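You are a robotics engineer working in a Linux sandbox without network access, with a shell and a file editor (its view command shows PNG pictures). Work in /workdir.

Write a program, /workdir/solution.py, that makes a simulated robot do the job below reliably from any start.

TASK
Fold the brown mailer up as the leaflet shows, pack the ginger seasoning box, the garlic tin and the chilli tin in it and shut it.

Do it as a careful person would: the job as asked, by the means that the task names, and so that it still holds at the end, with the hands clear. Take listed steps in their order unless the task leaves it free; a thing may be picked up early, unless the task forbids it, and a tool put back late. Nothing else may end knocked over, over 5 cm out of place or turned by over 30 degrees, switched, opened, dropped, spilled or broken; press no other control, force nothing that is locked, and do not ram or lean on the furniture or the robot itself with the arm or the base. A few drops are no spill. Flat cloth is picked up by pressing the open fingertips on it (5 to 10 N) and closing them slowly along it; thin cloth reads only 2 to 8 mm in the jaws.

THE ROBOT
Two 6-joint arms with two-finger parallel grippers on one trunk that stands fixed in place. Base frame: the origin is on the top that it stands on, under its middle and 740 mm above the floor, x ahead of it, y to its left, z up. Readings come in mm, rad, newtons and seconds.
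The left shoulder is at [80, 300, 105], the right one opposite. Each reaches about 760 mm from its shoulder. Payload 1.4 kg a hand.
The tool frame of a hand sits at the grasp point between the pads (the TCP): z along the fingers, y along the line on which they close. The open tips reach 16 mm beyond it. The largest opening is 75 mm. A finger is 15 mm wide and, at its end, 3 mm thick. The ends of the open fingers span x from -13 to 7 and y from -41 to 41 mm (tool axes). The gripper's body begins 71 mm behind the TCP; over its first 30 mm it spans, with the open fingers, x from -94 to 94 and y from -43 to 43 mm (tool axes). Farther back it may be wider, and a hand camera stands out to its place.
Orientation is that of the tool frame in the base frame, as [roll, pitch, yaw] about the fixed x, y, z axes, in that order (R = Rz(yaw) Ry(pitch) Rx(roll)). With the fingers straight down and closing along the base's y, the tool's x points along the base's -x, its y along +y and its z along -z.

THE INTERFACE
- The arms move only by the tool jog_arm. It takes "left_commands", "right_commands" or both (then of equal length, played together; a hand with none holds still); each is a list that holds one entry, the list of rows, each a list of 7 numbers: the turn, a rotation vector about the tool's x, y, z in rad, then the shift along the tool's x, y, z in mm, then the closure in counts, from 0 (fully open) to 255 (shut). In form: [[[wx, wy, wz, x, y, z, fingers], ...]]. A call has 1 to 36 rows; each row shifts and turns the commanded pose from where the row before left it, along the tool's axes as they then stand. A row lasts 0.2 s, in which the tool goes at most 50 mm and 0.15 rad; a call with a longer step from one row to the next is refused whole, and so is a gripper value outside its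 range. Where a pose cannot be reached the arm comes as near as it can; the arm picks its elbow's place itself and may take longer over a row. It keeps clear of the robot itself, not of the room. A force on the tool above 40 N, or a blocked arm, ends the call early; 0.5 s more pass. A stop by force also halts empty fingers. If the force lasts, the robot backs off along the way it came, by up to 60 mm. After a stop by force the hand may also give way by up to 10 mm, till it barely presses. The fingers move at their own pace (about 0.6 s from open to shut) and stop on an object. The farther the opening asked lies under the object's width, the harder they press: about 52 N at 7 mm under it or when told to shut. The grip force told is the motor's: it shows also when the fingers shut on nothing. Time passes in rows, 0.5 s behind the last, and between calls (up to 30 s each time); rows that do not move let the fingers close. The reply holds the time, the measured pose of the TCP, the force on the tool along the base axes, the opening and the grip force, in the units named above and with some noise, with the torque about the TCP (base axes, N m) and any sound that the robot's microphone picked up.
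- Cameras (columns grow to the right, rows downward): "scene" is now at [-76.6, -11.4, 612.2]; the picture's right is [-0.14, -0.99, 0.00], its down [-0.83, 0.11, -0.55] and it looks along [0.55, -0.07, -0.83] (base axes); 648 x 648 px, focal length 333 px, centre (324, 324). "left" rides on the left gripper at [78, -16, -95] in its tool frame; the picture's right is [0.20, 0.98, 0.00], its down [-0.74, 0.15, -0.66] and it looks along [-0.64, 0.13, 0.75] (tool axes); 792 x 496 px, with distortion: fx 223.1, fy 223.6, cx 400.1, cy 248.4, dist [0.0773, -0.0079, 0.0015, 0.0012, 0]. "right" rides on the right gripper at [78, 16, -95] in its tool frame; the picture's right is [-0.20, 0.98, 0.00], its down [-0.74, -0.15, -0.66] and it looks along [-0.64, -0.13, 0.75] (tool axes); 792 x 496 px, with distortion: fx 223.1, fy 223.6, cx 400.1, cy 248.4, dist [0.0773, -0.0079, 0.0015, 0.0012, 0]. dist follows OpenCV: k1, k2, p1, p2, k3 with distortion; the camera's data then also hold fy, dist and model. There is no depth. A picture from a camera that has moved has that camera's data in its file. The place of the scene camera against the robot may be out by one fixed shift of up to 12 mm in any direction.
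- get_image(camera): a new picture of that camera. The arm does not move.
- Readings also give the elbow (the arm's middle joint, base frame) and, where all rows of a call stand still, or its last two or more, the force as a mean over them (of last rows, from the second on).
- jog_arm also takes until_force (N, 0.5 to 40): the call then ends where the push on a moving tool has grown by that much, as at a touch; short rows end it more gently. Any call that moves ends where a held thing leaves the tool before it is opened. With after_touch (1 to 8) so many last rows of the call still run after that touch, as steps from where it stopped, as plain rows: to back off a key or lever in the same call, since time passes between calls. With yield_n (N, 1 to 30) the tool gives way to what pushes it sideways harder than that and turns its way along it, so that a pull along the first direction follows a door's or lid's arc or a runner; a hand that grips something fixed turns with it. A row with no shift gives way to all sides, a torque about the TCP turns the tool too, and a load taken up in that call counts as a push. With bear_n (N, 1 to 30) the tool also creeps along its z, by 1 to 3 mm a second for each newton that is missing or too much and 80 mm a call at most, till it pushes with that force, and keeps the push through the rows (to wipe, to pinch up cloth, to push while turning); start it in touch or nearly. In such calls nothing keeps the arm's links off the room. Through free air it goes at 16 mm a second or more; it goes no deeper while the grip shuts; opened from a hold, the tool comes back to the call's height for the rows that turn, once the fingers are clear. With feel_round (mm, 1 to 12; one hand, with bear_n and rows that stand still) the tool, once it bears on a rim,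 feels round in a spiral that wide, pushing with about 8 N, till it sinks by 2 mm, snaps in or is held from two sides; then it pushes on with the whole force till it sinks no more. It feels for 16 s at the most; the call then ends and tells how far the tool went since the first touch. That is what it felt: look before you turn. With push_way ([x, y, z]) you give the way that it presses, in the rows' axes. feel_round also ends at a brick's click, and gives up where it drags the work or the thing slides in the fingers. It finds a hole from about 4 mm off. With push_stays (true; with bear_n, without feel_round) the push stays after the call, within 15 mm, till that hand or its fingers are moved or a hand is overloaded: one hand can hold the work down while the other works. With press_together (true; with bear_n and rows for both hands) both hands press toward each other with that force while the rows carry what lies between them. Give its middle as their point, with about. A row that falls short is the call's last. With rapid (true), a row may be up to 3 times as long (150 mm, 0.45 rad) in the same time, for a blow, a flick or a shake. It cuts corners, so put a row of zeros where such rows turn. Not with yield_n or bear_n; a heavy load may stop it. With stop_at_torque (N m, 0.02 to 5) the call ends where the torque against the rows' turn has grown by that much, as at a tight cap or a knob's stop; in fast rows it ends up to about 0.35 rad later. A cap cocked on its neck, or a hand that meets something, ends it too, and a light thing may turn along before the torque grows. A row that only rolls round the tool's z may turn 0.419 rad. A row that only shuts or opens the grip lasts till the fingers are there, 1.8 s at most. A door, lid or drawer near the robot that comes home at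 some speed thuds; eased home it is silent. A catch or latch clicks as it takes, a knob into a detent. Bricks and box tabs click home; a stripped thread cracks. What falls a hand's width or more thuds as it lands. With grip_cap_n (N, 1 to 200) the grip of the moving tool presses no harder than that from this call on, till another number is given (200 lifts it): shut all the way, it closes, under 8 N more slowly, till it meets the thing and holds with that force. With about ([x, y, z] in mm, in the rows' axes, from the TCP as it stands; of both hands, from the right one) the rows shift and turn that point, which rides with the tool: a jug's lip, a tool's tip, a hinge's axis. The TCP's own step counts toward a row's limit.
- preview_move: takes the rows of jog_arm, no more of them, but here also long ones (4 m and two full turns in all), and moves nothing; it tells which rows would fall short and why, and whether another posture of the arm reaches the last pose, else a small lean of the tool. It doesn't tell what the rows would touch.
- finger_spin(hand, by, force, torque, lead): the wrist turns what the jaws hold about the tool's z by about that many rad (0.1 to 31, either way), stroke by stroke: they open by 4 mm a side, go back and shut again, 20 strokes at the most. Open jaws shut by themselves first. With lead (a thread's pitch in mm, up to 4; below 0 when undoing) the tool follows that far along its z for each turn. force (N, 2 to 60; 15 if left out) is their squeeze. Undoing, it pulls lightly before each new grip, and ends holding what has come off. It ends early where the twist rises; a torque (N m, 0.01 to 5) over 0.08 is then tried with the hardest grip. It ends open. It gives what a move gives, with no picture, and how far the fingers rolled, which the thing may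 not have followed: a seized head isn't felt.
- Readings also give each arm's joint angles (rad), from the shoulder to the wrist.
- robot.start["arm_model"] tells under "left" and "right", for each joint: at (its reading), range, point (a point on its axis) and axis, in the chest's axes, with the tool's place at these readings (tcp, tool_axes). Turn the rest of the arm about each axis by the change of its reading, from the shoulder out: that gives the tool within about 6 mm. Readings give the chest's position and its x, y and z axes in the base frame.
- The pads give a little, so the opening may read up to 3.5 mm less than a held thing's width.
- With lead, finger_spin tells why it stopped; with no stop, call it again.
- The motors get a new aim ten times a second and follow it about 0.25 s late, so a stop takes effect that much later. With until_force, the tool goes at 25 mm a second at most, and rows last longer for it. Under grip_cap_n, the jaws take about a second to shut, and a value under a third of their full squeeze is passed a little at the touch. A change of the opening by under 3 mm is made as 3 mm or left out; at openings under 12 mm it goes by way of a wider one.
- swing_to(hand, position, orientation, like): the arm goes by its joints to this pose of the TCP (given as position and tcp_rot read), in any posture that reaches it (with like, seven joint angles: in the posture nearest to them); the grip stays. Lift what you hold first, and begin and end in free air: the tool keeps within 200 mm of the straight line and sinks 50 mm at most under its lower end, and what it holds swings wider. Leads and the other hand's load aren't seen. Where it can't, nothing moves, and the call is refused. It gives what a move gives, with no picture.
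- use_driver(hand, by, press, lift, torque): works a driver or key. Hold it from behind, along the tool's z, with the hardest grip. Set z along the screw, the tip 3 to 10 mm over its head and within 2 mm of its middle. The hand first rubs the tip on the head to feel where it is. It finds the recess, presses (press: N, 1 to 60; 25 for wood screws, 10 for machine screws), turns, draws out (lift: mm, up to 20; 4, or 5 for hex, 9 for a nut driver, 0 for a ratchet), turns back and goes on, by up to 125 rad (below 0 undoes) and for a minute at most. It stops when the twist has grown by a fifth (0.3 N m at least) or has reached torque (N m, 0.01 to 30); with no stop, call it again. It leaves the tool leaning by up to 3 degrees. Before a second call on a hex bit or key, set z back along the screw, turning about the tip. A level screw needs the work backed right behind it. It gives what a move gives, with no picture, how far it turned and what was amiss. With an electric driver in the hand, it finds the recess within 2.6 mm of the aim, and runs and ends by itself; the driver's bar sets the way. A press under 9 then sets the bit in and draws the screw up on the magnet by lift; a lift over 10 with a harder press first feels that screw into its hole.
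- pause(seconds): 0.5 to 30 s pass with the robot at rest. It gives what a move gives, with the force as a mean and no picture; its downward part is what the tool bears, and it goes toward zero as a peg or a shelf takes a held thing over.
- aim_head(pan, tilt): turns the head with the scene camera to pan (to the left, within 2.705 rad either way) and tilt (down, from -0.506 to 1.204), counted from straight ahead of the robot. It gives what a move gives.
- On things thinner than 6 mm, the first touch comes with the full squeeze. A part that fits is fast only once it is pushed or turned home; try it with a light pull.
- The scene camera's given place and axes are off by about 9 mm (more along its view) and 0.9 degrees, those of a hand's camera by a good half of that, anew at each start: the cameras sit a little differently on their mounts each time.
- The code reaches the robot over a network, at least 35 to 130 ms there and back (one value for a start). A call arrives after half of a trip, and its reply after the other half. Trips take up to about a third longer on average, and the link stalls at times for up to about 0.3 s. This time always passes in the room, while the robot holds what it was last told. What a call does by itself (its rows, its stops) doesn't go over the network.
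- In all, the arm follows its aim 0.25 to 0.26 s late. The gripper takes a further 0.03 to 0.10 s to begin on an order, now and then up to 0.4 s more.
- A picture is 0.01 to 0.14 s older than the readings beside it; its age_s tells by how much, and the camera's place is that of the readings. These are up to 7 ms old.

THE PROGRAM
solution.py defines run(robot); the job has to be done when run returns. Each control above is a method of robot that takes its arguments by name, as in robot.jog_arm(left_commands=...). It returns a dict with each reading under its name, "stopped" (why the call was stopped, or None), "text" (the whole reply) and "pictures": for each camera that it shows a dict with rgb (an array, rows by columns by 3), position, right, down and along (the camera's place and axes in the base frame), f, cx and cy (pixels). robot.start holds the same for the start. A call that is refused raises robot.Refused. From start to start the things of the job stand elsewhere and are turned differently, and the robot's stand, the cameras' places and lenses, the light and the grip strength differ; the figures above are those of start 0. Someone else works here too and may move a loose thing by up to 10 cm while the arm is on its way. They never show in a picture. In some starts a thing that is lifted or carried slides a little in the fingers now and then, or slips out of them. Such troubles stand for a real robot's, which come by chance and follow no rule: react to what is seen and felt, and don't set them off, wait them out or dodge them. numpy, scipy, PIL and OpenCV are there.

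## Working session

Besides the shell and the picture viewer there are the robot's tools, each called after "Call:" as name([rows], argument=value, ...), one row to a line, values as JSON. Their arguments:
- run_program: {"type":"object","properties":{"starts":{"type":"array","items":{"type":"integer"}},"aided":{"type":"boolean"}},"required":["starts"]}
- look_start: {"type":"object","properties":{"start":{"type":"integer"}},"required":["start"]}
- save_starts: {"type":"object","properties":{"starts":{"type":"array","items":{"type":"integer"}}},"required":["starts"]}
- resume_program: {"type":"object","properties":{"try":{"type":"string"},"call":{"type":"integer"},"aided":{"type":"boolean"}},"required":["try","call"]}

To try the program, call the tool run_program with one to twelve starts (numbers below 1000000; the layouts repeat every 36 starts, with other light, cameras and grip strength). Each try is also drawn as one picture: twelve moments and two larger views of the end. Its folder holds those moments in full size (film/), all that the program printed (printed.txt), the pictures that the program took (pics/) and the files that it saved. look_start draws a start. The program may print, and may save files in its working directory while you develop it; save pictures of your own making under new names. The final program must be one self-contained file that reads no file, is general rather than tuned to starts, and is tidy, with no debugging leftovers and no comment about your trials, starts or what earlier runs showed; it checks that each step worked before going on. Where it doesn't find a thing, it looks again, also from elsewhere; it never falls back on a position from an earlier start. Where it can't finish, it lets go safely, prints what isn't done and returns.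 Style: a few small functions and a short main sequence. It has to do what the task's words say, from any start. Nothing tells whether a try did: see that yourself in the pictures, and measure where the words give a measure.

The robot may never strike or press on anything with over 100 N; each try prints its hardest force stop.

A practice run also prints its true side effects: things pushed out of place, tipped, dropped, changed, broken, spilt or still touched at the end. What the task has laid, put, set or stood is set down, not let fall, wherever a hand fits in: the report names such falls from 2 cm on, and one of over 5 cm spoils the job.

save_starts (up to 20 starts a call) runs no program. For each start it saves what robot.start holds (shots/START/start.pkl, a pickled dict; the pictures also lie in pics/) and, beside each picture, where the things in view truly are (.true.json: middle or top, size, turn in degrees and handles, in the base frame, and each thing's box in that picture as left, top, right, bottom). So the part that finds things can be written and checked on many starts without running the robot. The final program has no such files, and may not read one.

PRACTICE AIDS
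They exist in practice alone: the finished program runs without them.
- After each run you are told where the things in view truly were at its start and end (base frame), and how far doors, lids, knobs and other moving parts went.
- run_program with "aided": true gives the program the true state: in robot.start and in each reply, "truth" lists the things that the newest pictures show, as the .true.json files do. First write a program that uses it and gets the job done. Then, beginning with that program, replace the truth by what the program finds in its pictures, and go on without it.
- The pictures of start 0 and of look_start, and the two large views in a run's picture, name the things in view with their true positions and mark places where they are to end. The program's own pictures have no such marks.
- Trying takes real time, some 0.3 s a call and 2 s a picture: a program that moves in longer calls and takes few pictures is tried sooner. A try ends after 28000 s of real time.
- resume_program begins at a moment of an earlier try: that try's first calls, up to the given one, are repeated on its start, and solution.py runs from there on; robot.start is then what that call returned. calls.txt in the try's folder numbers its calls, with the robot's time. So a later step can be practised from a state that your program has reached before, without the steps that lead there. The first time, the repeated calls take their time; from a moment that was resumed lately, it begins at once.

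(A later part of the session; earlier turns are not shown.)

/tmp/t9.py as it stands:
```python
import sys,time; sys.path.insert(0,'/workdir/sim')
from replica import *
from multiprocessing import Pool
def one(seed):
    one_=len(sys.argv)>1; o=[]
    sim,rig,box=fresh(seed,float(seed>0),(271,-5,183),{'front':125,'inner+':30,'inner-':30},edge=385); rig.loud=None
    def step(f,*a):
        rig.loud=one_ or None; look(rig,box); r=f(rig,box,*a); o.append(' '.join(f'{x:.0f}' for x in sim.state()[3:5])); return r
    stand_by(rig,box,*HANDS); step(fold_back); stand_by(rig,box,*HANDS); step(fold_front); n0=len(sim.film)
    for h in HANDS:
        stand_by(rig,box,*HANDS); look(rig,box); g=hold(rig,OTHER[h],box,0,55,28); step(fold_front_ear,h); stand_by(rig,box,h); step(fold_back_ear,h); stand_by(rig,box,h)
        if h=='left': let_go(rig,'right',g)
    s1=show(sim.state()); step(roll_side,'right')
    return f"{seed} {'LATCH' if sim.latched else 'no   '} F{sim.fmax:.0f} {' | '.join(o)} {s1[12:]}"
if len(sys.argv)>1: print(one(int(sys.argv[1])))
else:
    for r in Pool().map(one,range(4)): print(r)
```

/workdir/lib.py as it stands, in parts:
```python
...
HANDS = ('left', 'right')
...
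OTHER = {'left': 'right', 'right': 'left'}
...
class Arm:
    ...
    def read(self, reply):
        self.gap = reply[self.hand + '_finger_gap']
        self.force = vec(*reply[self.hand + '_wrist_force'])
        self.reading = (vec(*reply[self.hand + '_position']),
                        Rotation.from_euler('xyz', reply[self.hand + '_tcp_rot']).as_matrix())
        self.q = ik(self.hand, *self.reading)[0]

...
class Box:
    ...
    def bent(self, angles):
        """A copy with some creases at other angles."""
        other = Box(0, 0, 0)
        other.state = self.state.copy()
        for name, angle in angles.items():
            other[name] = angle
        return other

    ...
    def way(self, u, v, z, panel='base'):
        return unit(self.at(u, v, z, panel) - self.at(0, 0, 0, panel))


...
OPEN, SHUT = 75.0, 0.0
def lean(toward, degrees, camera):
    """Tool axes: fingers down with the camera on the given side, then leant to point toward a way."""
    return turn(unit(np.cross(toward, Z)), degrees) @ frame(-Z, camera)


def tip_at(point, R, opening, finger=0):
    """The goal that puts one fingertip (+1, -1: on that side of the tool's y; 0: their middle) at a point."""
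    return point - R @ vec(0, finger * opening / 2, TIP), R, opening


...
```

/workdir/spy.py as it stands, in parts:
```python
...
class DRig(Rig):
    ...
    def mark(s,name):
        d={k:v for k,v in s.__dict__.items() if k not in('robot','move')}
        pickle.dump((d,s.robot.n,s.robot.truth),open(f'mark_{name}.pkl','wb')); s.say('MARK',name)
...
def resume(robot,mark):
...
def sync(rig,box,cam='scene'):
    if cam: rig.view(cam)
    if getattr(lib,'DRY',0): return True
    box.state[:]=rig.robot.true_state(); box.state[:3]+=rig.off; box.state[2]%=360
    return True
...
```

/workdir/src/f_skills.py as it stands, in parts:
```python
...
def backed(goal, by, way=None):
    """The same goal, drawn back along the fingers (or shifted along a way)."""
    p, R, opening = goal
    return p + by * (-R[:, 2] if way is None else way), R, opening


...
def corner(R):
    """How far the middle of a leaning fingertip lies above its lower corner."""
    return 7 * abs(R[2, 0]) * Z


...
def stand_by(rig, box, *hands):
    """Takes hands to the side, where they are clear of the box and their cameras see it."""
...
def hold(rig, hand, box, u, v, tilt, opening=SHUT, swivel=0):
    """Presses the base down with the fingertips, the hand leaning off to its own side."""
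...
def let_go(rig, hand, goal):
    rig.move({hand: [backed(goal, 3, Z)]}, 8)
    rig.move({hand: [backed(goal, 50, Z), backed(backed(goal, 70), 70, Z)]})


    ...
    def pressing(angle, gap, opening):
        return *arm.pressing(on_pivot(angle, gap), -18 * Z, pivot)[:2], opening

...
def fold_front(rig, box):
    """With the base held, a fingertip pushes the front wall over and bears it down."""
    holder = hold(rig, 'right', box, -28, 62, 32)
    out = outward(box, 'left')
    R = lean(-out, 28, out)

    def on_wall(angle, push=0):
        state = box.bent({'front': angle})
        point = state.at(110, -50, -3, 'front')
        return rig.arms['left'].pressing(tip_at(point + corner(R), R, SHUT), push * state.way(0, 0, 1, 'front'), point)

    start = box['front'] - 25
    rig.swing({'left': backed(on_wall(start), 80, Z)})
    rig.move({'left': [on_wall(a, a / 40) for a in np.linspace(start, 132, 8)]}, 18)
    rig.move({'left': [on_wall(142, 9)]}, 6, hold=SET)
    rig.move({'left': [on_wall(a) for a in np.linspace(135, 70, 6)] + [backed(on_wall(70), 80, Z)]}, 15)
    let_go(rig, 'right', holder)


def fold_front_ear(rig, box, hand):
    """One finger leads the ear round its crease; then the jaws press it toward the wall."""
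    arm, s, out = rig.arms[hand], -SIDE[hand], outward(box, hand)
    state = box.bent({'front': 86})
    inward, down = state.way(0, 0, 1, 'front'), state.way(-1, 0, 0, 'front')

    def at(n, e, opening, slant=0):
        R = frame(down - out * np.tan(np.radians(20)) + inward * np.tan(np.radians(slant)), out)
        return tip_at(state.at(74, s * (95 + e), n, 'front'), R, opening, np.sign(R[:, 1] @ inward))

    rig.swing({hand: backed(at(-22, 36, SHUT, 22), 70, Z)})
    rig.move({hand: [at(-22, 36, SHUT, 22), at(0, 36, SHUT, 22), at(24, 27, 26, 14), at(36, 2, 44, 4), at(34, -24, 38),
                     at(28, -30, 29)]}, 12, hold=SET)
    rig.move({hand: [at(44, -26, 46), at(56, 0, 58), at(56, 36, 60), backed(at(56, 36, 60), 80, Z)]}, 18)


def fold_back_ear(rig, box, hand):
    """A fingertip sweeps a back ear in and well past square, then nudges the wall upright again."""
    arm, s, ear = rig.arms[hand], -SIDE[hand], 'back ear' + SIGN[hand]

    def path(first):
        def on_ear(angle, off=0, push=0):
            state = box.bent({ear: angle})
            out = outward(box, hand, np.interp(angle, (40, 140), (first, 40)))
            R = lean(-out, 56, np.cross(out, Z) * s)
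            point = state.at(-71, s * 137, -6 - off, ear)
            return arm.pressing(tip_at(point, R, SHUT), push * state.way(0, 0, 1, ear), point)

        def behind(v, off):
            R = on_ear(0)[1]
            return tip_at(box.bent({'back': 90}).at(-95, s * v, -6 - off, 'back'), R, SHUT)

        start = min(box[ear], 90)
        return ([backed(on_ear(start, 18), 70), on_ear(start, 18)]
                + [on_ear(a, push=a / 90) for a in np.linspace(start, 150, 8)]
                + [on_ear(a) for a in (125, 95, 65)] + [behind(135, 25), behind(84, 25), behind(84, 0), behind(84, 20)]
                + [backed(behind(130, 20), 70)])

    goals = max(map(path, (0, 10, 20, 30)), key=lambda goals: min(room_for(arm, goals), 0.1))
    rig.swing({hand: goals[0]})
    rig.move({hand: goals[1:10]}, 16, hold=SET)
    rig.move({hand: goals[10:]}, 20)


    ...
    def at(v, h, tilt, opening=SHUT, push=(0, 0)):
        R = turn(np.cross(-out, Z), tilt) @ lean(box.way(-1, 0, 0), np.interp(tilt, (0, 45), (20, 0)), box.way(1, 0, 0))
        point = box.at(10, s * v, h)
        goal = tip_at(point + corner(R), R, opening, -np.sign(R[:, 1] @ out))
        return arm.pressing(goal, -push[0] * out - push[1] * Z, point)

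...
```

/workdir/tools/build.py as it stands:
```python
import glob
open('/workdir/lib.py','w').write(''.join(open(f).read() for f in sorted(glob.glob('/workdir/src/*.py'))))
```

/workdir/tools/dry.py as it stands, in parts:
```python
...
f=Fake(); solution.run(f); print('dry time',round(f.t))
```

```bash
cd /workdir; cat src/d_view.py; cat tools/v.py; ls runs; ls runs/021_start20 runs/033_start20
```

```text
# ---------------------------------------------------------------- seeing

FINGER = np.array([(8, -1, 18), (8, 5, 18), (-15, -1, 10), (9, 1, -70), (9, 28, -70), (9, 27, -50),
                   (-70, 1, -55), (-70, 27, -55)], float)
BODY = np.array([(x, y, z) for x in (-90, 8) for y in (-50, 50) for z in (-110, -60)], float)
MAST = [(vec(-z / 4, 0, z), 55 if z < 40 else 30) for z in range(0, 400, 25)]


class View:
    """A picture with its camera's pose, and a mask of what the robot itself hides in it."""

    def __init__(self, picture, place, axes, arms=()):
        self.rgb, self.place, self.axes = picture['rgb'], place, axes
        self.f = vec(picture['f'], picture.get('fy', picture['f']))
        self.centre = vec(picture['cx'], picture['cy'])
        self.lens = picture.get('dist', np.zeros(5))
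        smooth = cv2.GaussianBlur(self.rgb.astype(np.float32), (0, 0), 0.7)
        self.light = np.log(smooth.sum(2) + 30)
        brown = smooth[..., 0] - smooth[..., 2]
        self.brown = brown / max(np.percentile(brown, 95), 25)
        self.hidden = np.zeros(self.rgb.shape[:2], np.uint8)
        self.hide(MAST + [ball for arm in arms for ball in arm.balls()], arms)

    def project(self, points, place=None, axes=None):
        local = (points - (self.place if place is None else place)) @ (self.axes if axes is None else axes).T
        x, y = (local[..., i] / np.maximum(local[..., 2], 1e-3) for i in (0, 1))
        k1, k2, p1, p2, _ = self.lens
        r2 = np.minimum(x * x + y * y, 5.0)
        k = 1 + k1 * r2 + k2 * r2 * r2
        return np.stack([x * k + 2 * p1 * x * y + p2 * (r2 + 2 * x * x),
                         y * k + p1 * (r2 + 2 * y * y) + 2 * p2 * x * y], -1).clip(-9, 9) * self.f + self.centre

    def hide(self, balls, arms):
        shapes = [middle + radius * unit(np.array([(x, y, z) for x in (-1, 0, 1) for y in (-1, 0, 1)
                                                   for z in (-1, 0, 1)], float))
                  for middle, radius in balls if np.linalg.norm(middle - self.place) > 150]
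        for arm in arms:
            p, R = arm.pose()
            shapes += [p + part @ R.T for part in
                       (BODY, *((FINGER + Y * arm.gap / 2) * (1, s, 1) for s in (1, -1)))]
        for corners in shapes:
            if ((corners - self.place) @ self.axes[2]).min() > 5:
                cv2.fillConvexPoly(self.hidden, cv2.convexHull(np.int32(self.project(corners))), 1)
        self.hidden = cv2.dilate(self.hidden, np.ones((7, 7)))

    def shows(self, points, pixels):
        inside = ((pixels > 3) & (pixels < vec(*self.hidden.shape[::-1]) - 4)).all(-1)
        return (inside & ((points - self.place) @ self.axes[2] > 20)
                & (self.sample(self.hidden, pixels, 0) == 0))

    @staticmethod
    def sample(image, pixels, order=1):
        return map_coordinates(image, [pixels[..., 1], pixels[..., 0]], order=order, mode='nearest')


def outline(view, state, chosen=slice(None)):
    """The box's visible edges in a view: panel, flat place, pixel, outward normal, and card behind or not."""
    poses = Rs, ts = panel_poses(state)
    panel, crease = EDGE_PANEL[chosen], EDGE_CREASE[chosen]
    R = Rs[panel]
    place, tangent, normal = (np.einsum('nij,nj->ni', R, a[chosen])
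                              for a in (EDGE_PLACE, EDGE_TANGENT, EDGE_NORMAL))
    place += ts[panel]
    sight = unit(view.place - place)
    facing, side = (sight * R[:, :, 2]).sum(1), (sight * normal).sum(1)
    flat = EDGE_PLACE[chosen] - Z * (CARD / 2 * np.sign(facing * side))[:, None]
    edge = np.einsum('nij,nj->ni', R, flat) + ts[panel]
    across = unit(np.cross(tangent, sight))
    across *= np.sign((across * normal).sum(1, keepdims=True) + 1e-9)
    pixel = view.project(edge)
    along = unit(view.project(edge + 0.5 * tangent) - pixel)[:, ::-1] * (1, -1)
    along *= np.sign(((view.project(edge + 0.5 * across) - pixel) * along).sum(1, keepdims=True) + 1e-9)
    distance = np.linalg.norm(view.place - place, axis=1)
    beyond = card_along(poses, view.place, edge + 2.5 * across, panel)
    seen = (view.shows(edge, pixel) & ((card_along(poses, view.place, edge - across, panel) - 1) * distance > -4)
            & (abs(beyond - 1) * distance > 6) & (abs((tangent * sight).sum(1)) < 0.95)
            & (~crease | (state[2 + panel] > 30)))
    return panel[seen], flat[seen], pixel[seen], along[seen], np.isfinite(beyond)[seen]


def edge_strength(view, pixel, normal, on_card, reach):
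    """How much the picture looks like an edge of the card at each step along the normals."""
    steps = np.arange(-reach - 1, reach + 1.01, 0.5)
    at = pixel[:, None] + steps[:, None] * normal[:, None]
    brown, light = view.sample(view.brown, at), view.sample(view.light, at)
    strength = np.where(on_card[:, None], 2 * abs(light[:, :-4] - light[:, 4:]), brown[:, :-4] - brown[:, 4:])
    return steps[2:-2], strength * (view.sample(view.hidden, at[:, 2:-2], 0) == 0)


def match_edges(view, state, reach):
    """Visible edge points with the pixel at which the picture shows them, and how many were looked for."""
    panel, flat, pixel, normal, on_card = outline(view, state)
    steps, strength = edge_strength(view, pixel, normal, on_card, reach)
    best = np.clip((strength * np.exp(-0.8 * (steps / reach) ** 2)).argmax(1), 1, len(steps) - 2)
    a, b, c = (strength[np.arange(len(best)), best + k] for k in (-1, 0, 1))
    offset = steps[best] + 0.5 * np.clip(0.5 * (a - c) / (a - 2 * b + c - 1e-6), -1, 1)
    found = b > 0.12
    return panel[found], flat[found], (pixel + offset[:, None] * normal)[found], normal[found], len(found)


def fit(views, state, spread, camera_spread, reaches):
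    """Fits the box's state and each camera's pose to the edges in the views.

    The spreads tell how far each may be off. Gives the state and the share of edge points that match."""
    free = np.flatnonzero(spread)
    poses = [(view.place, view.axes) for view in views]
    scale = np.r_[spread[free], np.tile(np.repeat(camera_spread, 3), len(views))]
    x, start = np.zeros(len(scale)), state.copy()

    def unpack(x):
        now = start.copy()
        now[free] += x[:len(free)]
        return now, [(place + d[:3], axes @ rot(np.radians(d[3:])))
                     for (place, axes), d in zip(poses, x[len(free):].reshape(-1, 6))]

    def residuals(x):
        now, cameras = unpack(x)
        Rs, ts = panel_poses(now)
        return np.concatenate([x / scale] + [
            0.5 * ((view.project(np.einsum('nij,nj->ni', Rs[panel], flat) + ts[panel], *camera) - pixel)
                   * normal).sum(1)
            for view, camera, (panel, flat, pixel, normal, _) in zip(views, cameras, matches)])

    for reach in reaches:
        matches = [match_edges(view, state, reach) for view in views]
        x = solve(residuals, x, (reach / 4, max(reach / 12, 0.3)), slice(len(x), None))
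        state, cameras = unpack(x)
        for view, camera in zip(views, cameras):
            view.place, view.axes = camera
    good = np.sum(abs(residuals(x)[len(x):]) < 0.6)
    return state, good / max(sum(m[4] for m in matches), 1), good


def table_map(view, height, step=5.0):
    """The picture laid on a level plane: the points, their colours and whether each is in sight."""
    x, y = np.meshgrid(np.arange(-200, 620, step), np.arange(-700, 760, step), indexing='ij')
    points = np.dstack([x, y, 0 * x + height])
    pixels = view.project(points)
    colours = cv2.remap(view.rgb, *np.float32(pixels).transpose(2, 0, 1), cv2.INTER_LINEAR)
    return points, np.float32(colours), view.shows(points, pixels)


def warmth(colours):
    return (colours[..., 0] - colours[..., 2]) / (colours.sum(-1) + 20)


def best_placing(evidence, points, shape, headings):
    """Lays a shape (a square mask about its origin) over a map: best score, place and heading."""
    found, middle = [], (len(shape) - 1) / 2
    for degrees in headings:
        turned = cv2.warpAffine(shape, cv2.getRotationMatrix2D((middle, middle), degrees, 1), shape.shape)
        ring = cv2.dilate(turned, np.ones((9, 9))) - turned
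        kernel = turned / turned.sum() - ring / ring.sum()
        score = cv2.filter2D(evidence, -1, kernel, borderType=cv2.BORDER_CONSTANT)
        found.append((score.max(), *points.reshape(-1, 3)[score.argmax(), :2], degrees))
    return max(found)


def find_blank(view):
    """The flat blank in a picture of the scene camera, or None."""
    points, colours, seen = table_map(view, CARD)
    warm = warmth(colours)
    warm -= np.median(warm[seen & (abs(points[..., 0] - 150) < 150)].clip(max=np.percentile(warm[seen], 40)))
    shape = np.float32(np.pad(LABELS >= 0, ((25, 176), (75, 76)))[::5, ::5])
    evidence = np.float32((np.clip(warm / 0.15, 0, 1) - 0.5) * seen)
    _, *placing = best_placing(evidence, points, shape, range(-180, 180, 4))
    box = Box(*placing)
    box.state, share, _ = fit([view], box.state, np.r_[60, 60, 20, np.zeros(16)], (9, 0.9), (10, 6, 4, 3))
    return box if share > 0.6 else None


def find_table_edge(view):
    """The x of the table's front edge, where its grey gives way to the warmer floor."""
    points, colours, seen = table_map(view, 0, 2.0)
    warm = np.where(seen & (abs(points[..., 1] + 30) < 420), warmth(colours), np.nan)
    rows = np.flatnonzero(abs(points[:, 0, 0] - 400) < 130)
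    steps = [np.nanmedian(warm[i + 1:i + 6].mean(0) - warm[i - 5:i].mean(0)) for i in rows]
    return points[rows[np.nanargmax(steps)], 0, 0]


"""v.py [-c x0 y0 x1 y1] [-k scale] [-n cols] [-o t|b|n overlay] run_start:call ..."""
import sys,os,glob; sys.path.insert(0,'/workdir'); os.makedirs('/tmp/x',exist_ok=True); os.chdir('/tmp/x')
from spy import *
from PIL import Image
a=sys.argv[1:]; crop=None; k=1; cols=2; ov='n'; ims=[]; gamma=1
while a:
    x=a.pop(0)
    if x=='-c': crop=[int(a.pop(0)) for _ in range(4)]
    elif x=='-k': k=float(a.pop(0))
    elif x=='-n': cols=int(a.pop(0))
    elif x=='-o': ov=a.pop(0)
    elif x=='-g': gamma=float(a.pop(0))
    else:
        r,cs=x.split(':'); n,s=r.split('_'); d=glob.glob(f'/workdir/runs/{int(n):03d}_start{s}')+glob.glob(f'/workdir/runs/{int(n):03d}_start{s}_*')
        for c in cs.split(','):
            v=load_view(f'{d[0]}/v/{int(c):04d}.pkl'); v.rgb=(255*(v.rgb/255)**gamma).astype(np.uint8); st={'n':None,'t':v.truth,'b':v.box.state if v.box else None}[ov]
            if ov=='t' and v.box: st=np.r_[v.box.state[:3],st[3:]]
            im=draw(v,st,k)
            if ov!='n':
                for arm in v.arms.values():
                    p,R=arm.pose()
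                    for sg in(1,-1):
                        for xx in(7,-7):
                            m=(v.project(p+R@vec(xx,sg*arm.gap/2,16))+.5)*k-.5
                            if abs(m).max()<3000: cv2.circle(im,tuple(m.round().astype(int).tolist()),2,(0,255,0) if xx>0 else (0,255,255),-1)
            if crop: im=im[int(crop[1]*k):int(crop[3]*k),int(crop[0]*k):int(crop[2]*k)]
            im=np.ascontiguousarray(im); cv2.putText(im,f'{s}:{c}',(4,16),0,.55,(255,255,0),1); ims.append(im)
H=max(i.shape[0] for i in ims); W=max(i.shape[1] for i in ims); ims=[np.pad(i,((0,H-i.shape[0]),(0,W-i.shape[1]),(0,0))) for i in ims]
while len(ims)%cols: ims.append(ims[0]*0)
Image.fromarray(np.vstack([np.hstack(ims[i:i+cols]) for i in range(0,len(ims),cols)])).save('/workdir/out/a.png')
003_start31
004_start21
005_start0
005_start21
006_start0
006_start21
007_start21
008_start21
008_start57
008_start93
009_start23
009_start59
010_start131
010_start23
010_start59
010_start95
011_start21
011_start57
012_start21
012_start57
013_start0
013_start21
013_start23
013_start59
014_start19
014_start20
014_start21
015_start0
015_start19
015_start20
016_start128
016_start20
016_start56
016_start92
017_start20
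017_start23
018_start20
018_start23
019_start20
020_start20
021_start20
022_start20
023_start20
023_start21
023_start56
023_start57
024_start20
025_start20
026_start20
027_start20
028_start20
029_start20
030_start20
031_start20
032_start20
033_start20
runs/021_start20:
calls.txt
film
film.png
log.txt
mark_back.pkl
mark_ears.pkl
mark_front.pkl
mark_held.pkl
mark_levered.pkl
pics
printed.txt
raw.pkl
solution.py
v

runs/033_start20:
calls.txt
film
film.png
log.txt
mark_front.pkl
pics
printed.txt
raw.pkl
solution.py
v
```

```bash
cd /workdir; python3 - <<'E'
import re
s=open('src/f_skills.py').read()
s=s.replace("holder = hold(rig, 'right', box, -28, 62, 32)","holder = hold(rig, 'right', box, -26, 66, 38, swivel=18)")
s=s.replace("""    def on_wall(angle, push=0):
        state = box.bent({'front': angle})
        point = state.at(110, -50, -3, 'front')
        return rig.arms['left'].pressing(tip_at(point + corner(R), R, SHUT), push * state.way(0, 0, 1, 'front'), point)
""","""    def on_wall(angle, push=0, press=0):
        state = box.bent({'front': angle})
        point = state.at(110, -50, -3, 'front')
        force = push * state.way(0, 0, 1, 'front') - press * Z
        return rig.arms['left'].pressing(tip_at(point + corner(R), R, SHUT), force, point)
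""")
s=s.replace("[on_wall(142, 9)]","[on_wall(143, 2, 6)]")
s=s.replace("state = box.bent({'front': 86})","state = box.bent({'front': min(box['front'] + 10, 86)})")
open('src/f_skills.py','w').write(s)
E
python3 tools/build.py; time python3 /tmp/t9.py 0 | cut -c1-230
```

```text
25  R(219,-63,110) e(0,0,0) F(0,0,0) g0  | (271,-5,183) fr=63 in+=14 in-=14 
35  R(247,-31,13) e(0,0,0) F(0,0,0) g0  | (271,-5,183) fr=63 in+=14 in-=14 
53  R(245,-34,2) e(23,33,28) F(-2,-3,24) g0  | (271,-6,183) fr=62 li=-3 in+=14 in-=14 
70  L(408,176,79) e(0,0,0) F(0,0,0) g69  | (271,-5,183) fr=61 li=-9 in+=14 in-=14 
81  L(413,77,18) e(0,1,-1) F(0,0,0) g69  | (272,-5,183) fr=61 li=-5 in+=14 in-=14 wi-=9 
118  L(292,82,86) e(10,0,6) F(2,1,4) g19  | (272,-4,183) fr=61 ba=100 li=14 in+=14 in-=14 wi-=8 R_m5:tuck0
138  L(296,82,88) e(10,0,5) F(3,2,1) g3  | (270,-3,184) fr=61 ba=109 li=-8 tu=-5 in+=14 in-=14 wi-=-5 R_m5:tuck1
145  L(283,81,83) e(13,-1,6) F(3,5,6) g3  | (270,-3,184) fr=61 ba=120 li=-18 tu=-5 in+=14 in-=14 wi-=-10 R_body:lid3
150  L(283,81,82) e(10,-6,12) F(1,3,9) g3  | (269,-3,184) fr=61 ba=120 li=-19 tu=-5 in+=14 in-=14 wi-=-10 R_body:lid3
162  R(245,-34,8) e(-2,-3,-3) F(-1,0,-1) g0  | (270,-4,185) fr=60 ba=121 li=-19 tu=-5 in+=14 in-=14 wi-=-11 R_body:lid3
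170  R(214,-68,127) e(0,0,0) F(0,0,0) g0  | (268,-3,184) fr=59 ba=123 li=-22 tu=-4 in+=14 in-=14 wi-=-11 R_body:lid3 R_body:tuck3
180  R(242,-273,154) e(0,0,0) F(0,0,0) g74  | (267,-2,184) fr=58 ba=125 li=-25 tu=-4 in+=14 in-=14 wi-=-11 
230  L(252,81,57) e(7,-13,18) F(-2,-1,7) g3  | (259,-4,184) fr=55 ba=138 li=-16 tu=-3 be+=-4 to+=4 in+=15 be-=-5 to-=3 in-=15 wi-=-20 
248  L(321,84,90) e(-1,1,-1) F(0,0,0) g2  | (270,-7,185) fr=55 ba=84 li=4 tu=-3 be+=-4 to+=4 in+=15 be-=-5 to-=3 in-=14 
256  L(316,186,91) e(0,-1,0) F(0,0,0) g49  | (267,-6,186) fr=55 ba=82 tu=-3 be+=-4 to+=4 in+=15 be-=-5 to-=3 in-=14 
272  L(242,263,154) e(0,0,0) F(0,0,0) g74 R(242,-273,154) e(0,0,0) F(0,0,0) g74  | (267,-6,186) fr=55 ba=82 tu=-3 be+=-4 to+=4 in+=15 be-=-5 to-=3 in-=14 
283  R(293,-105,115) e(0,0,0) F(0,0,0) g0  | (267,-6,186) fr=55 ba=82 tu=-3 be+=-4 to+=4 in+=15 be-=-5 to-=3 in-=14 
293  R(300,-68,12) e(0,0,0) F(0,0,0) g0  | (267,-6,186) fr=55 ba=81 tu=-3 be+=-4 to+=4 in+=15 be-=-5 to-=3 in-=14 
307  R(298,-71,2) e(18,22,17) F(0,-1,22) g0  | (267,-6,186) fr=55 ba=79 tu=-3 be+=-4 to+=4 in+=15 be-=-5 to-=3 in-=14 
319  L(157,32,107) e(0,0,0) F(0,0,0) g0  | (266,-6,186) fr=54 ba=75 tu=-3 be+=-4 to+=4 in+=14 be-=-5 to-=3 in-=14 
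334  L(240,39,49) e(-4,-4,2) F(-2,0,3) g0  | (268,-6,186) fr=129 ba=71 li=-5 tu=-3 be+=-4 to+=4 in+=14 be-=-5 to-=3 in-=14 
368  L(236,50,34) e(-7,-1,0) F(-2,0,5) g0  | (277,-2,181) fr=123 ba=69 li=-8 tu=-3 be+=-4 to+=4 in+=14 be-=-5 to-=3 in-=14 
384  L(183,35,133) e(0,0,0) F(0,0,0) g0  | (278,-1,180) fr=71 ba=66 li=-9 tu=-3 be+=-4 to+=4 in+=14 be-=-5 to-=3 in-=14 
394  R(300,-68,10) e(0,0,0) F(0,0,0) g0  | (278,-1,180) fr=70 ba=66 li=-9 tu=-3 be+=-4 to+=4 in+=14 be-=-5 to-=3 in-=14 
402  R(291,-110,132) e(0,0,-1) F(0,0,0) g0  | (278,-1,180) fr=70 ba=66 li=-9 tu=-3 be+=-4 to+=4 in+=14 be-=-5 to-=3 in-=14 
414  L(242,262,154) e(0,0,0) F(0,0,0) g74 R(242,-273,154) e(0,0,0) F(0,0,0) g74  | (278,-1,180) fr=70 ba=66 li=-9 tu=-3 be+=-4 to+=4 in+=14 be-=-5 to-=3 in-=14 
425  R(278,-85,119) e(0,0,0) F(0,0,0) g0  | (278,-1,180) fr=70 ba=66 li=-9 tu=-3 be+=-4 to+=4 in+=14 be-=-5 to-=3 in-=14 
435  R(278,-56,11) e(0,0,0) F(0,0,0) g0  | (278,-1,180) fr=70 ba=66 li=-9 tu=-3 be+=-4 to+=4 in+=14 be-=-5 to-=3 in-=14 
446  R(276,-59,2) e(10,17,11) F(0,0,20) g0  | (278,-1,180) fr=70 ba=67 li=-9 tu=-3 be+=-4 to+=4 in+=14 be-=-5 to-=3 in-=14 
460  L(195,129,85) e(0,0,0) F(0,0,0) g0  | (278,-1,180) fr=70 ba=67 li=-9 tu=-3 be+=-4 to+=4 in+=14 be-=-5 to-=3 in-=14 
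515  L(232,64,21) e(2,1,0) F(-1,0,2) g29  | (279,-1,180) fr=80 ba=68 li=-9 tu=-3 be+=-4 to+=4 in+=14 fe-=148 be-=-5 to-=3 in-=14 
529  L(242,130,102) e(0,0,0) F(0,0,0) g59  | (279,-1,180) fr=73 ba=68 li=-9 tu=-3 be+=-4 to+=4 in+=14 fe-=81 be-=-5 to-=3 in-=14 
541  L(242,267,154) e(0,0,0) F(0,0,0) g74  | (279,-1,180) fr=73 ba=69 li=-9 tu=-3 be+=-4 to+=4 in+=14 fe-=81 be-=-5 to-=3 in-=14 
556  L(368,191,44) e(0,0,0) F(0,0,0) g0  | (279,-1,180) fr=73 ba=69 li=-9 tu=-3 be+=-4 to+=4 in+=14 fe-=81 be-=-5 to-=3 in-=14 
619  L(319,60,28) e(1,-1,2) F(-1,1,-1) g0  | (281,-2,179) fr=72 ba=70 li=-6 tu=-3 be+=-4 to+=4 in+=14 fe-=81 be-=142 to-=3 in-=14 
648  L(363,186,79) e(0,0,0) F(0,0,0) g0  | (285,-5,177) fr=72 ba=80 li=-12 tu=-3 be+=-4 to+=4 in+=14 fe-=81 be-=81 to-=3 in-=14 wi-=3 L_body:wing-17
663  L(242,267,154) e(0,0,0) F(0,0,0) g74  | (285,-5,177) fr=72 ba=79 li=-12 tu=-3 be+=-4 to+=4 in+=14 fe-=81 be-=81 to-=3 in-=14 wi-=3 
671  R(279,-55,9) e(0,1,0) F(0,0,0) g0  | (285,-4,177) fr=72 ba=79 li=-12 tu=-3 be+=-4 to+=4 in+=14 fe-=81 be-=81 to-=3 in-=14 wi-=3 
679  R(278,-89,138) e(0,0,-1) F(0,0,0) g0  | (285,-4,177) fr=72 ba=79 li=-12 tu=-3 be+=-4 to+=4 in+=14 fe-=81 be-=81 to-=3 in-=14 wi-=3 
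691  L(242,267,154) e(0,0,0) F(0,0,0) g74 R(242,-269,154) e(0,0,0) F(0,0,0) g74  | (285,-4,177) fr=72 ba=78 li=-12 tu=-3 be+=-4 to+=4 in+=14 fe-=81 be-=81 to-=3 in-=14 wi-=3 
703  L(288,79,119) e(0,0,0) F(0,0,0) g0  | (285,-4,177) fr=72 ba=78 li=-12 tu=-3 be+=-4 to+=4 in+=14 fe-=81 be-=81 to-=3 in-=14 wi-=3 
713  L(287,51,11) e(0,0,0) F(0,0,0) g0  | (285,-4,177) fr=72 ba=78 li=-12 tu=-3 be+=-4 to+=4 in+=14 fe-=81 be-=81 to-=3 in-=14 wi-=3 
724  L(285,53,2) e(9,-17,11) F(0,0,20) g0  | (284,-4,177) fr=72 ba=78 li=-12 tu=-3 be+=-4 to+=4 in+=14 fe-=81 be-=81 to-=3 in-=14 wi-=3 
737  R(196,-132,86) e(0,0,0) F(0,0,0) g0  | (284,-5,177) fr=72 ba=78 li=-11 tu=-3 be+=-4 to+=4 in+=14 fe-=81 be-=81 to-=3 in-=14 wi-=3 
792  R(237,-67,21) e(2,0,1) F(-1,0,2) g29  | (286,-4,178) fr=81 ba=76 li=-8 fe+=148 be+=-5 to+=4 in+=14 fe-=81 be-=81 to-=3 in-=14 wi-=3 
806  R(244,-134,102) e(0,0,0) F(0,0,0) g59  | (286,-4,178) fr=73 ba=76 li=-8 fe+=81 be+=-5 to+=4 in+=14 fe-=81 be-=81 to-=3 in-=14 wi-=3 
818  R(247,-272,154) e(0,0,0) F(0,0,0) g74  | (286,-4,178) fr=73 ba=76 li=-8 fe+=81 be+=-5 to+=4 in+=14 fe-=81 be-=81 to-=3 in-=14 wi-=3 
833  R(367,-200,48) e(0,0,0) F(0,0,0) g0  | (286,-5,178) fr=73 ba=75 li=-8 fe+=81 be+=-5 to+=4 in+=14 fe-=81 be-=81 to-=3 in-=14 wi-=3 
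896  R(321,-67,26) e(1,1,2) F(-1,-1,2) g0  | (287,-4,179) fr=73 ba=73 li=-5 fe+=81 be+=143 to+=4 in+=14 fe-=81 be-=81 to-=3 in-=14 wi-=4 
925  R(363,-195,79) e(0,0,0) F(0,0,0) g0  | (290,-2,180) fr=72 ba=77 li=-14 fe+=81 be+=81 to+=4 in+=14 wi+=10 fe-=81 be-=81 to-=3 in-=14 wi-=4 R_body:wing+14
940  R(248,-273,154) e(0,0,0) F(0,0,0) g74  | (290,-2,180) fr=72 ba=77 li=-13 fe+=81 be+=81 to+=4 in+=14 wi+=9 fe-=81 be-=81 to-=3 in-=14 wi-=4 
954  R(281,-252,70) e(0,0,0) F(0,0,0) g0  | (291,-2,180) fr=72 ba=77 li=-12 fe+=81 be+=81 to+=4 in+=14 wi+=9 fe-=81 be-=81 to-=3 in-=14 wi-=4 
962  R(281,-252,7) e(0,0,0) F(0,0,0) g0  | (291,-2,180) fr=72 ba=76 li=-12 fe+=81 be+=81 to+=4 in+=14 wi+=9 fe-=81 be-=81 to-=3 in-=14 wi-=4 
969  R(281,-215,7) e(1,-1,0) F(0,-2,0) g0  | (291,-2,180) fr=72 ba=76 li=-12 fe+=81 be+=81 to+=7 in+=15 wi+=9 fe-=81 be-=81 to-=3 in-=14 wi-=4 
987  R(280,-93,81) e(0,0,1) F(0,-2,0) g57  | (290,-2,180) fr=71 ba=76 li=-11 fe+=91 be+=90 ou+=90 to+=16 in+=21 wi+=9 fe-=81 be-=81 to-=3 in-=14 wi-=4 
1022  R(278,-86,54) e(0,5,5) F(-1,-1,9) g36  | (291,-2,177) fr=71 ba=75 li=-7 fe+=91 be+=90 ou+=88 to+=49 in+=65 wi+=10 fe-=81 be-=81 to-=3 in-=14 wi-=3 
1037  R(280,-93,42) e(0,4,14) F(-6,-6,37) g19  | (294,-3,177) fr=71 ba=76 li=-3 fe+=90 be+=89 ou+=89 to+=37 in+=113 wi+=10 fe-=80 be-=81 to-=3 in-=14 wi-=3 
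1043  R(282,-92,46) e(0,0,0) F(-3,-3,14) g19 force | (294,-2,177) fr=71 ba=76 fe+=89 be+=89 ou+=89 to+=37 in+=113 wi+=10 fe-=80 be-=81 to-=3 in-=14 wi-=3 
1054  R(281,-97,99) e(1,0,-4) F(0,0,0) g34  | (294,-3,177) fr=71 ba=76 fe+=81 be+=82 ou+=44 to+=27 in+=58 wi+=10 fe-=80 be-=81 to-=3 in-=14 wi-=3 
0 no    F42 55 82 | 70 66 | 73 68 | 72 80 | 73 76 | 72 77 | 71 76  fr=72 ba=77 li=-13 fe+=81 be+=81 to+=4 in+=14 wi+=9 fe-=81 be-=81 to-=3 in-=14 wi-=4
real	0m44.485s
user	0m44.546s
sys	0m0.112s
```

```bash
cd /workdir; python3 - <<'E'
s=open('src/f_skills.py').read()
s=s.replace("""    R = lean(-out, 28, out)

    def on_wall""","""    R = lean(-out, 34, out)

    def on_wall""").replace("state.at(110, -50, -3, 'front')","state.at(110, -36, -3, 'front')")
a=s.index("        def behind(v, off):"); b=s.index("        start = min(box[ear], 90)")
s=s[:a]+s[b:]
s=s.replace("""+ [on_ear(a) for a in (125, 95, 65)] + [behind(135, 25), behind(84, 25), behind(84, 0), behind(84, 20)]
                + [backed(behind(130, 20), 70)])""","""+ [on_ear(a) for a in (125, 95, 65)] + [backed(on_ear(60, 8), 70)])""")
s=s.replace("well past square, then nudges the wall upright again.","well past square.")
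open('src/f_skills.py','w').write(s)
E
python3 tools/build.py
cat > solution.py <<'E'
import sys; sys.path.insert(0,'/workdir')
from spy import *
@guarded
def run(robot):
    rig=resume(robot,f'/workdir/runs/021_start20/mark_levered.pkl'); box=rig.box; sync(rig,box)
    def step(tag,f,*a):
        rig.tag=tag; r=f(rig,box,*a); return r
    def see(n): stand_by(rig,box,*HANDS); sync(rig,box); rig.mark(n)
    stand_by(rig,box,*HANDS)
    step('back',fold_back); see('back')
    step('front',fold_front); see('front')
    for h in HANDS:
        g=hold(rig,OTHER[h],box,0,55,28); step('fe',fold_front_ear,h); stand_by(rig,box,h); sync(rig,box); step('be',fold_back_ear,h); stand_by(rig,box,h)
        let_go(rig,OTHER[h],g); see('ears_'+h)
E
python3 tools/dry.py 20 | tail -5
```

```text
dry time 189
```

Call:
resume_program(try="021_start20", call=145, aided=true)

```text
start 20: the program ran to its end; ended at 500 s after 66 calls; force stops 0; side effects: none; picture: runs/034_start20/film.png
truly, at the start (base frame, mm): brown mailer middle [246.0, 115.0, 2.0], turned 105.0 degrees; ginger seasoning box middle [297.0, 403.0, 17.0], turned 33.0 degrees; brown mailer inside top [243.0, 114.0, 3.0], turned 105.0 degrees; garlic tin middle [248.0, 478.0, 17.0], turned 33.0 degrees; chilli tin middle [199.0, 553.0, 17.0], turned 33.0 degrees; brown mailer right front ear middle [300.0, 253.0, 2.0], turned to -0.0 degrees (shut 90.0, open 0.0); brown mailer front wall middle [331.0, 137.0, 2.0], turned to 0.0 degrees (shut 90.0, open 0.0); brown mailer right outer wall middle [213.0, 241.0, 2.0], turned to -0.0 degrees (shut 90.0, open 0.0); brown mailer right wall top middle [204.0, 274.0, 2.0], turned to 0.0 degrees (shut 90.0, open 0.0); brown mailer right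 inner wall middle [196.0, 307.0, 2.0], turned to 0.0 degrees (shut 90.0, open 0.0); white prep board middle [248.0, 478.0, 4.0], turned 33.0 degrees; brown mailer left inner wall middle [297.0, -78.0, 2.0], turned to 0.0 degrees (shut 90.0, open 0.0); brown mailer left wall top middle [288.0, -44.0, 2.0], turned to 0.0 degrees (shut 90.0, open 0.0); brown mailer left front ear middle [361.0, 21.0, 2.0], turned to -0.0 degrees (shut 90.0, open 0.0); brown mailer right back ear middle [132.0, 209.0, 2.0], turned to 0.0 degrees (shut 90.0, open 0.0); brown mailer left outer wall middle [280.0, -11.0, 2.0], turned to -0.0 degrees (shut 90.0, open 0.0)
truly, at the end (base frame, mm): brown mailer middle [291.0, 7.0, 2.0], turned -79.0 degrees; ginger seasoning box middle [300.0, 404.0, 17.0], turned 34.0 degrees; brown mailer inside top [295.0, 7.0, 3.0], turned -79.0 degrees; garlic tin middle [250.0, 479.0, 17.0], turned 34.0 degrees; chilli tin middle [200.0, 554.0, 17.0], turned 34.0 degrees; brown mailer left inner wall middle [254.0, 201.0, 9.0], turned to 11.1 degrees (shut 90.0, open 0.0); brown mailer right inner wall middle [328.0, -188.0, 8.0], turned to 10.3 degrees (shut 90.0, open 0.0); brown mailer left wall top middle [261.0, 169.0, 2.0], turned to 1.2 degrees (shut 90.0, open 0.0); brown mailer right front ear middle [257.0, -121.0, 32.0], turned to 11.7 degrees (shut 90.0, open 0.0); brown mailer left lid wing middle [380.0, 136.0, 106.0], turned to -1.3 degrees (shut 90.0, open 0.0); brown mailer right wall top middle [322.0, -155.0, 2.0], turned to 1.1 degrees (shut 90.0, open 0.0); brown mailer left front ear middle [208.0, 113.0, 31.0], turned to -0.3 degrees (shut 90.0, open 0.0); brown mailer left outer wall middle [267.0, 134.0, 2.0], turned to 0.5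 degrees (shut 90.0, open 0.0); brown mailer left back ear middle [321.0, 111.0, 40.0], turned to 84.3 degrees (shut 90.0, open 0.0); brown mailer right outer wall middle [316.0, -121.0, 2.0], turned to 0.0 degrees (shut 90.0, open 0.0); brown mailer right back ear middle [357.0, -81.0, 40.0], turned to 81.4 degrees (shut 90.0, open 0.0)
truly, parts that move: brown mailer right front ear turns from 90 (shut) to 0 (open) degrees: -0 at the start, -2 to 28.5 on the way, 11.7 at the end; brown mailer front wall turns from 90 (shut) to 0 (open) degrees: 0 at the start, 0 to 135.5 on the way, 79.1 at the end; brown mailer right outer wall turns from 90 (shut) to 0 (open) degrees: -0 at the start, -1.6 to 0.2 on the way, 0 at the end; brown mailer right wall top turns from 90 (shut) to 0 (open) degrees: 0 at the start, -1.5 to 2.3 on the way, 1.1 at the end; brown mailer right inner wall turns from 90 (shut) to 0 (open) degrees: 0 at the start, -0.1 to 33.2 on the way, 10.3 at the end; brown mailer left inner wall turns from 90 (shut) to 0 (open) degrees: 0 at the start, -0.1 to 34 on the way, 11.1 at the end; brown mailer left wall top turns from 90 (shut) to 0 (open) degrees: 0 at the start, -0.5 to 1.8 on the way, 1.2 at the end; brown mailer left front ear turns from 90 (shut) to 0 (open) degrees: -0 at the start, -2 to 1.1 on the way, -0.3 at the end
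```

```bash
cd /workdir; cut -c1-210 runs/034_start20/log.txt
```

```text
#147 lever L(241,274,155) e(-1,-1,1) F(0,1,1) g74 R(242,-261,154) e(0,0,0) F(2,2,0) g73  | T(266,8,2)179 fr?62 in+=10 in-=11
#148 back R(211,-48,111) e(0,0,0) F(1,0,1) g0  | T(266,8,2)179 fr=62 in+=10 in-=11
#149 back R(242,-19,12) e(0,0,-1) F(-1,0,1) g0  | T(266,8,2)179 fr=62 in+=10 in-=11
#150 back R(237,-26,-3) e(20,29,23) F(-3,-5,24) g0  | T(266,8,2)179 fr=62 in+=10 in-=11
#151 back L(416,181,77) e(1,2,-1) F(-2,-2,0) g70  | T(266,8,2)179 fr=62 in+=10 in-=11
#152 back L(409,81,17) e(-5,1,-2) F(1,0,-1) g70  | T(266,8,2)179 fr=61 in+?10 in-?11 wi-=3
#153 back L(290,93,82) e(6,1,2) F(3,2,1) g21  | T(267,8,2)179 fr=61 ba=107 li=4 in+?10 in-?11 wi-=3
#154 back L(304,94,85) e(15,1,2) F(5,-1,1) g2  | T(266,9,2)179 fr=61 ba=105 li=-3 in+?10 in-?11 wi-=-2
#155 back L(292,93,81) e(19,0,4) F(1,6,7) g2  | T(266,9,2)179 fr=61 ba=113 li=-8 in+?10 in-?11 wi-=-7
#156 back L(290,94,80) e(15,-4,9) F(-1,8,14) g2  | T(266,9,2)179 fr=61 ba=115 li=-11 in+?10 in-?11 wi-=-8
#157 back R(243,-19,11) e(1,-1,0) F(-1,1,-2) g0  | T(266,7,2)179 fr=61 ba=116 li=-11 in+?10 in-?11 wi-=-8
#158 back R(209,-48,131) e(2,5,4) F(0,0,-2) g0  | T(263,6,2)178 fr?61 ba=112 li=-7 in+?10 in-=11 wi-=-7
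#159 back R(243,-261,154) e(1,0,0) F(-1,0,-2) g75  | T(263,6,2)179 fr=61 ba=112 li=-7 in+?10 in-=11 wi-=-8
#161 back L(259,91,61) e(11,-15,19) F(-2,3,10) g3  | T(257,4,2)177 fr=61 ba=136 li=-11 in+?10 be-=-2 in-=11 wi-=-15
#162 back L(325,94,89) e(3,2,-2) F(-2,-1,-1) g2  | T(272,4,3)183 t1 fr=61 ba=90 li=2 in+=10 in-=11
#163 back L(328,195,89) e(4,0,-2) F(-1,-1,0) g50  | T(272,4,2)183 fr?61 ba?90 in+=10 in-=11
#164 back L(242,274,154) e(0,-1,0) F(0,2,-2) g75 R(242,-261,154) e(1,1,0) F(0,0,0) g75  | T(272,4,2)183 fr?61 ba?90 in+=10 in-=11
#165 t=371 MARK back | T(272,4,2)183 fr?61 ba?90 in+=10 in-=11
#166 front R(294,-97,113) e(0,0,-1) F(0,0,2) g0  | T(272,4,2)183 fr=61 ba=78 in+=10 in-=11
#167 front R(302,-62,11) e(-1,0,-1) F(0,0,1) g0  | T(272,4,2)183 fr=61 ba=78 in+=10 in-=11
#168 front R(296,-68,-3) e(15,20,14) F(-2,-4,23) g0  | T(272,4,2)183 fr=61 ba=78 in+=10 in-=11
#169 front L(169,33,114) e(0,1,1) F(0,0,0) g0  | T(272,4,2)183 fr=61 ba=78 in+=10 in-?11
#170 front L(247,36,47) e(-7,-3,0) F(-4,0,2) g0  | T(273,4,2)183 fr=128 ba=77 in+=10 in-?11
#171 front L(245,41,35) e(-7,-6,3) F(-2,-1,6) g0  | T(273,5,2)183 fr=136 ba=77 fe+=-2 in+=10 fe-=-2 in-?11
#172 front L(194,32,133) e(2,-2,-1) F(0,1,-2) g0  | T(273,5,2)183 fr=79 ba=77 in+=10 in-?11
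#173 front R(302,-61,10) e(-1,0,0) F(0,1,0) g0  | T(273,5,2)183 fr=79 ba=77 in+=10 in-?11
#174 front R(299,-101,134) e(6,3,2) F(1,1,-1) g0  | T(273,5,2)183 fr=79 ba=77 in+=10 in-?11
#175 front L(242,271,153) e(-1,0,-1) F(-1,-1,0) g75 R(242,-267,154) e(1,-1,-1) F(-1,1,-1) g75  | T(273,5,2)183 fr?79 ba?77 in+=10 in-=11
#176 t=400 MARK front | T(273,5,2)183 fr?79 ba?77 in+=10 in-=11
#177 front R(280,-79,118) e(1,1,-1) F(0,0,2) g0  | T(273,5,2)183 fr=79 ba=77 in+=10 in-=11
#178 front R(278,-51,9) e(0,0,-2) F(0,1,2) g0  | T(273,5,2)183 fr=79 ba=77 in+=10 in-=11
#179 front R(275,-56,-2) e(8,14,8) F(-2,-2,22) g0  | T(273,5,2)183 fr=79 ba=77 in+=10 in-=11
#180 fe L(184,129,87) e(0,-1,0) F(0,-1,2) g0  | T(273,5,2)183 fr=79 ba=77 in+=10 in-?11
   TEXT ["left hand out of reach, approached as far as the arm can: row 3 (row 3: the arm would meet the robot's body; short by 12.0 mm and 0.0 rad)"]
#181 fe L(185,129,63) e(-45,63,42) F(0,0,2) g0 STOP out of reach | T(273,5,2)183 fr=79 ba=77 in+=10 in-=11
#182 fe L(236,129,102) e(3,-2,2) F(0,1,-1) g61  | T(273,5,2)182 fr=79 ba=77 in+?10 in-=11
#183 fe L(242,274,154) e(0,2,-1) F(-2,0,-2) g75  | T(273,5,2)182 fr=79 ba=77 in+=10 in-=11
#185 be L(352,202,47) e(1,1,-1) F(-2,-1,0) g0  | T(273,5,2)182 fr=79 ba=77 in+?10 in-=11
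#187 be L(308,66,24) e(0,-2,0) F(-1,0,-1) g0  | T(273,5,2)182 fr=79 ba=68 in+?10 be-=144 in-?11
#188 be L(296,193,59) e(6,1,-2) F(-2,-2,0) g0  | T(273,5,2)182 fr=79 ba=64 in+?10 be-=84 in-=11
#189 be L(242,272,153) e(0,1,-1) F(0,-1,-1) g75  | T(273,5,2)182 fr=79 ba=64 in+=10 be-=84 in-=11
#190 be R(278,-50,9) e(0,1,-1) F(0,0,0) g0  | T(273,5,2)182 fr=79 ba=64 in+=10 be-=84 in-=11
#191 be R(282,-83,138) e(2,1,0) F(1,1,0) g0  | T(273,5,2)182 fr=79 ba=64 in+=10 be-?84 in-=11
#192 be L(242,273,153) e(0,1,-1) F(-1,0,-1) g75 R(241,-265,153) e(-1,0,-1) F(1,-1,0) g75  | T(273,5,2)182 fr?79 ba?64 in+=10 be-=84 in-=11
#193 t=446 MARK ears_left | T(273,5,2)182 fr?79 ba?64 in+=10 be-=84 in-=11
#194 be L(270,88,119) e(0,1,-1) F(-1,1,-1) g0  | T(273,5,2)182 fr=79 ba=64 in+=10 be-=84 in-=11
#195 be L(274,58,12) e(2,-1,1) F(1,0,2) g0  | T(273,5,2)182 fr=79 ba=64 in+=10 be-=84 in-=11
#196 be L(270,63,0) e(11,-15,10) F(0,2,23) g0  | T(273,5,2)182 fr=79 ba=64 in+=10 be-=84 in-=11
#197 fe R(198,-132,86) e(-1,-1,-1) F(0,1,1) g0  | T(273,5,2)182 fr=79 ba=64 in+=10 be-=84 in-=11
#199 fe R(210,-126,17) e(-20,-58,-2) F(-5,-17,14) g29  | T(278,8,2)184 fr=98 ba=65 fe+=28 ou+=-2 to+=2 in+=10 be-=84 in-=11
#200 fe R(249,-125,100) e(2,4,0) F(0,0,0) g60  | T(292,7,2)190 fr=79 ba=65 fe+=12 in+?10 be-=84 in-=11
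#201 fe R(243,-265,154) e(1,0,-1) F(0,1,-2) g75  | T(292,7,2)190 fr=79 ba=65 fe+=12 in+?10 be-=84 in-=11
#203 be R(414,-170,41) e(0,0,-1) F(-2,1,0) g0  | T(292,7,2)190 fr=79 ba=65 fe+?12 in+=10 be-=84 in-=11
#205 be R(341,-49,26) e(-3,0,-1) F(-1,0,2) g0  | T(292,7,2)190 fr=79 ba=63 fe+=12 be+=140 in+?10 be-=84 in-?11
#206 be R(359,-173,65) e(3,0,-1) F(-2,2,0) g0  | T(292,7,2)190 fr=79 ba=62 fe+=12 be+=81 in+=10 be-=84 in-?11
#207 be R(255,-262,153) e(0,0,-1) F(1,0,0) g75  | T(292,7,2)190 fr=79 ba=62 fe+=12 be+=81 in+=10 be-=84 in-=11
#208 be L(277,55,11) e(5,-3,2) F(0,-1,0) g0  | T(291,7,2)191 fr=79 ba=62 fe+=12 be+=81 in+?10 be-=84 in-=11
#209 be L(277,89,141) e(7,-2,2) F(0,0,-1) g0  | T(291,7,2)191 fr=79 ba=62 fe+=12 be+?81 in+=10 be-=84 in-=11
#210 be L(255,275,152) e(-1,1,-2) F(0,-1,-1) g75 R(255,-263,153) e(0,0,-1) F(0,0,0) g75  | T(291,7,2)191 fr?79 ba?62 fe+=12 be+=81 in+=10 be-=84 in-=11
#211 t=500 MARK ears_right | T(291,7,2)191 fr?79 ba?62 fe+=12 be+=81 in+=10 be-=84 in-=11
```

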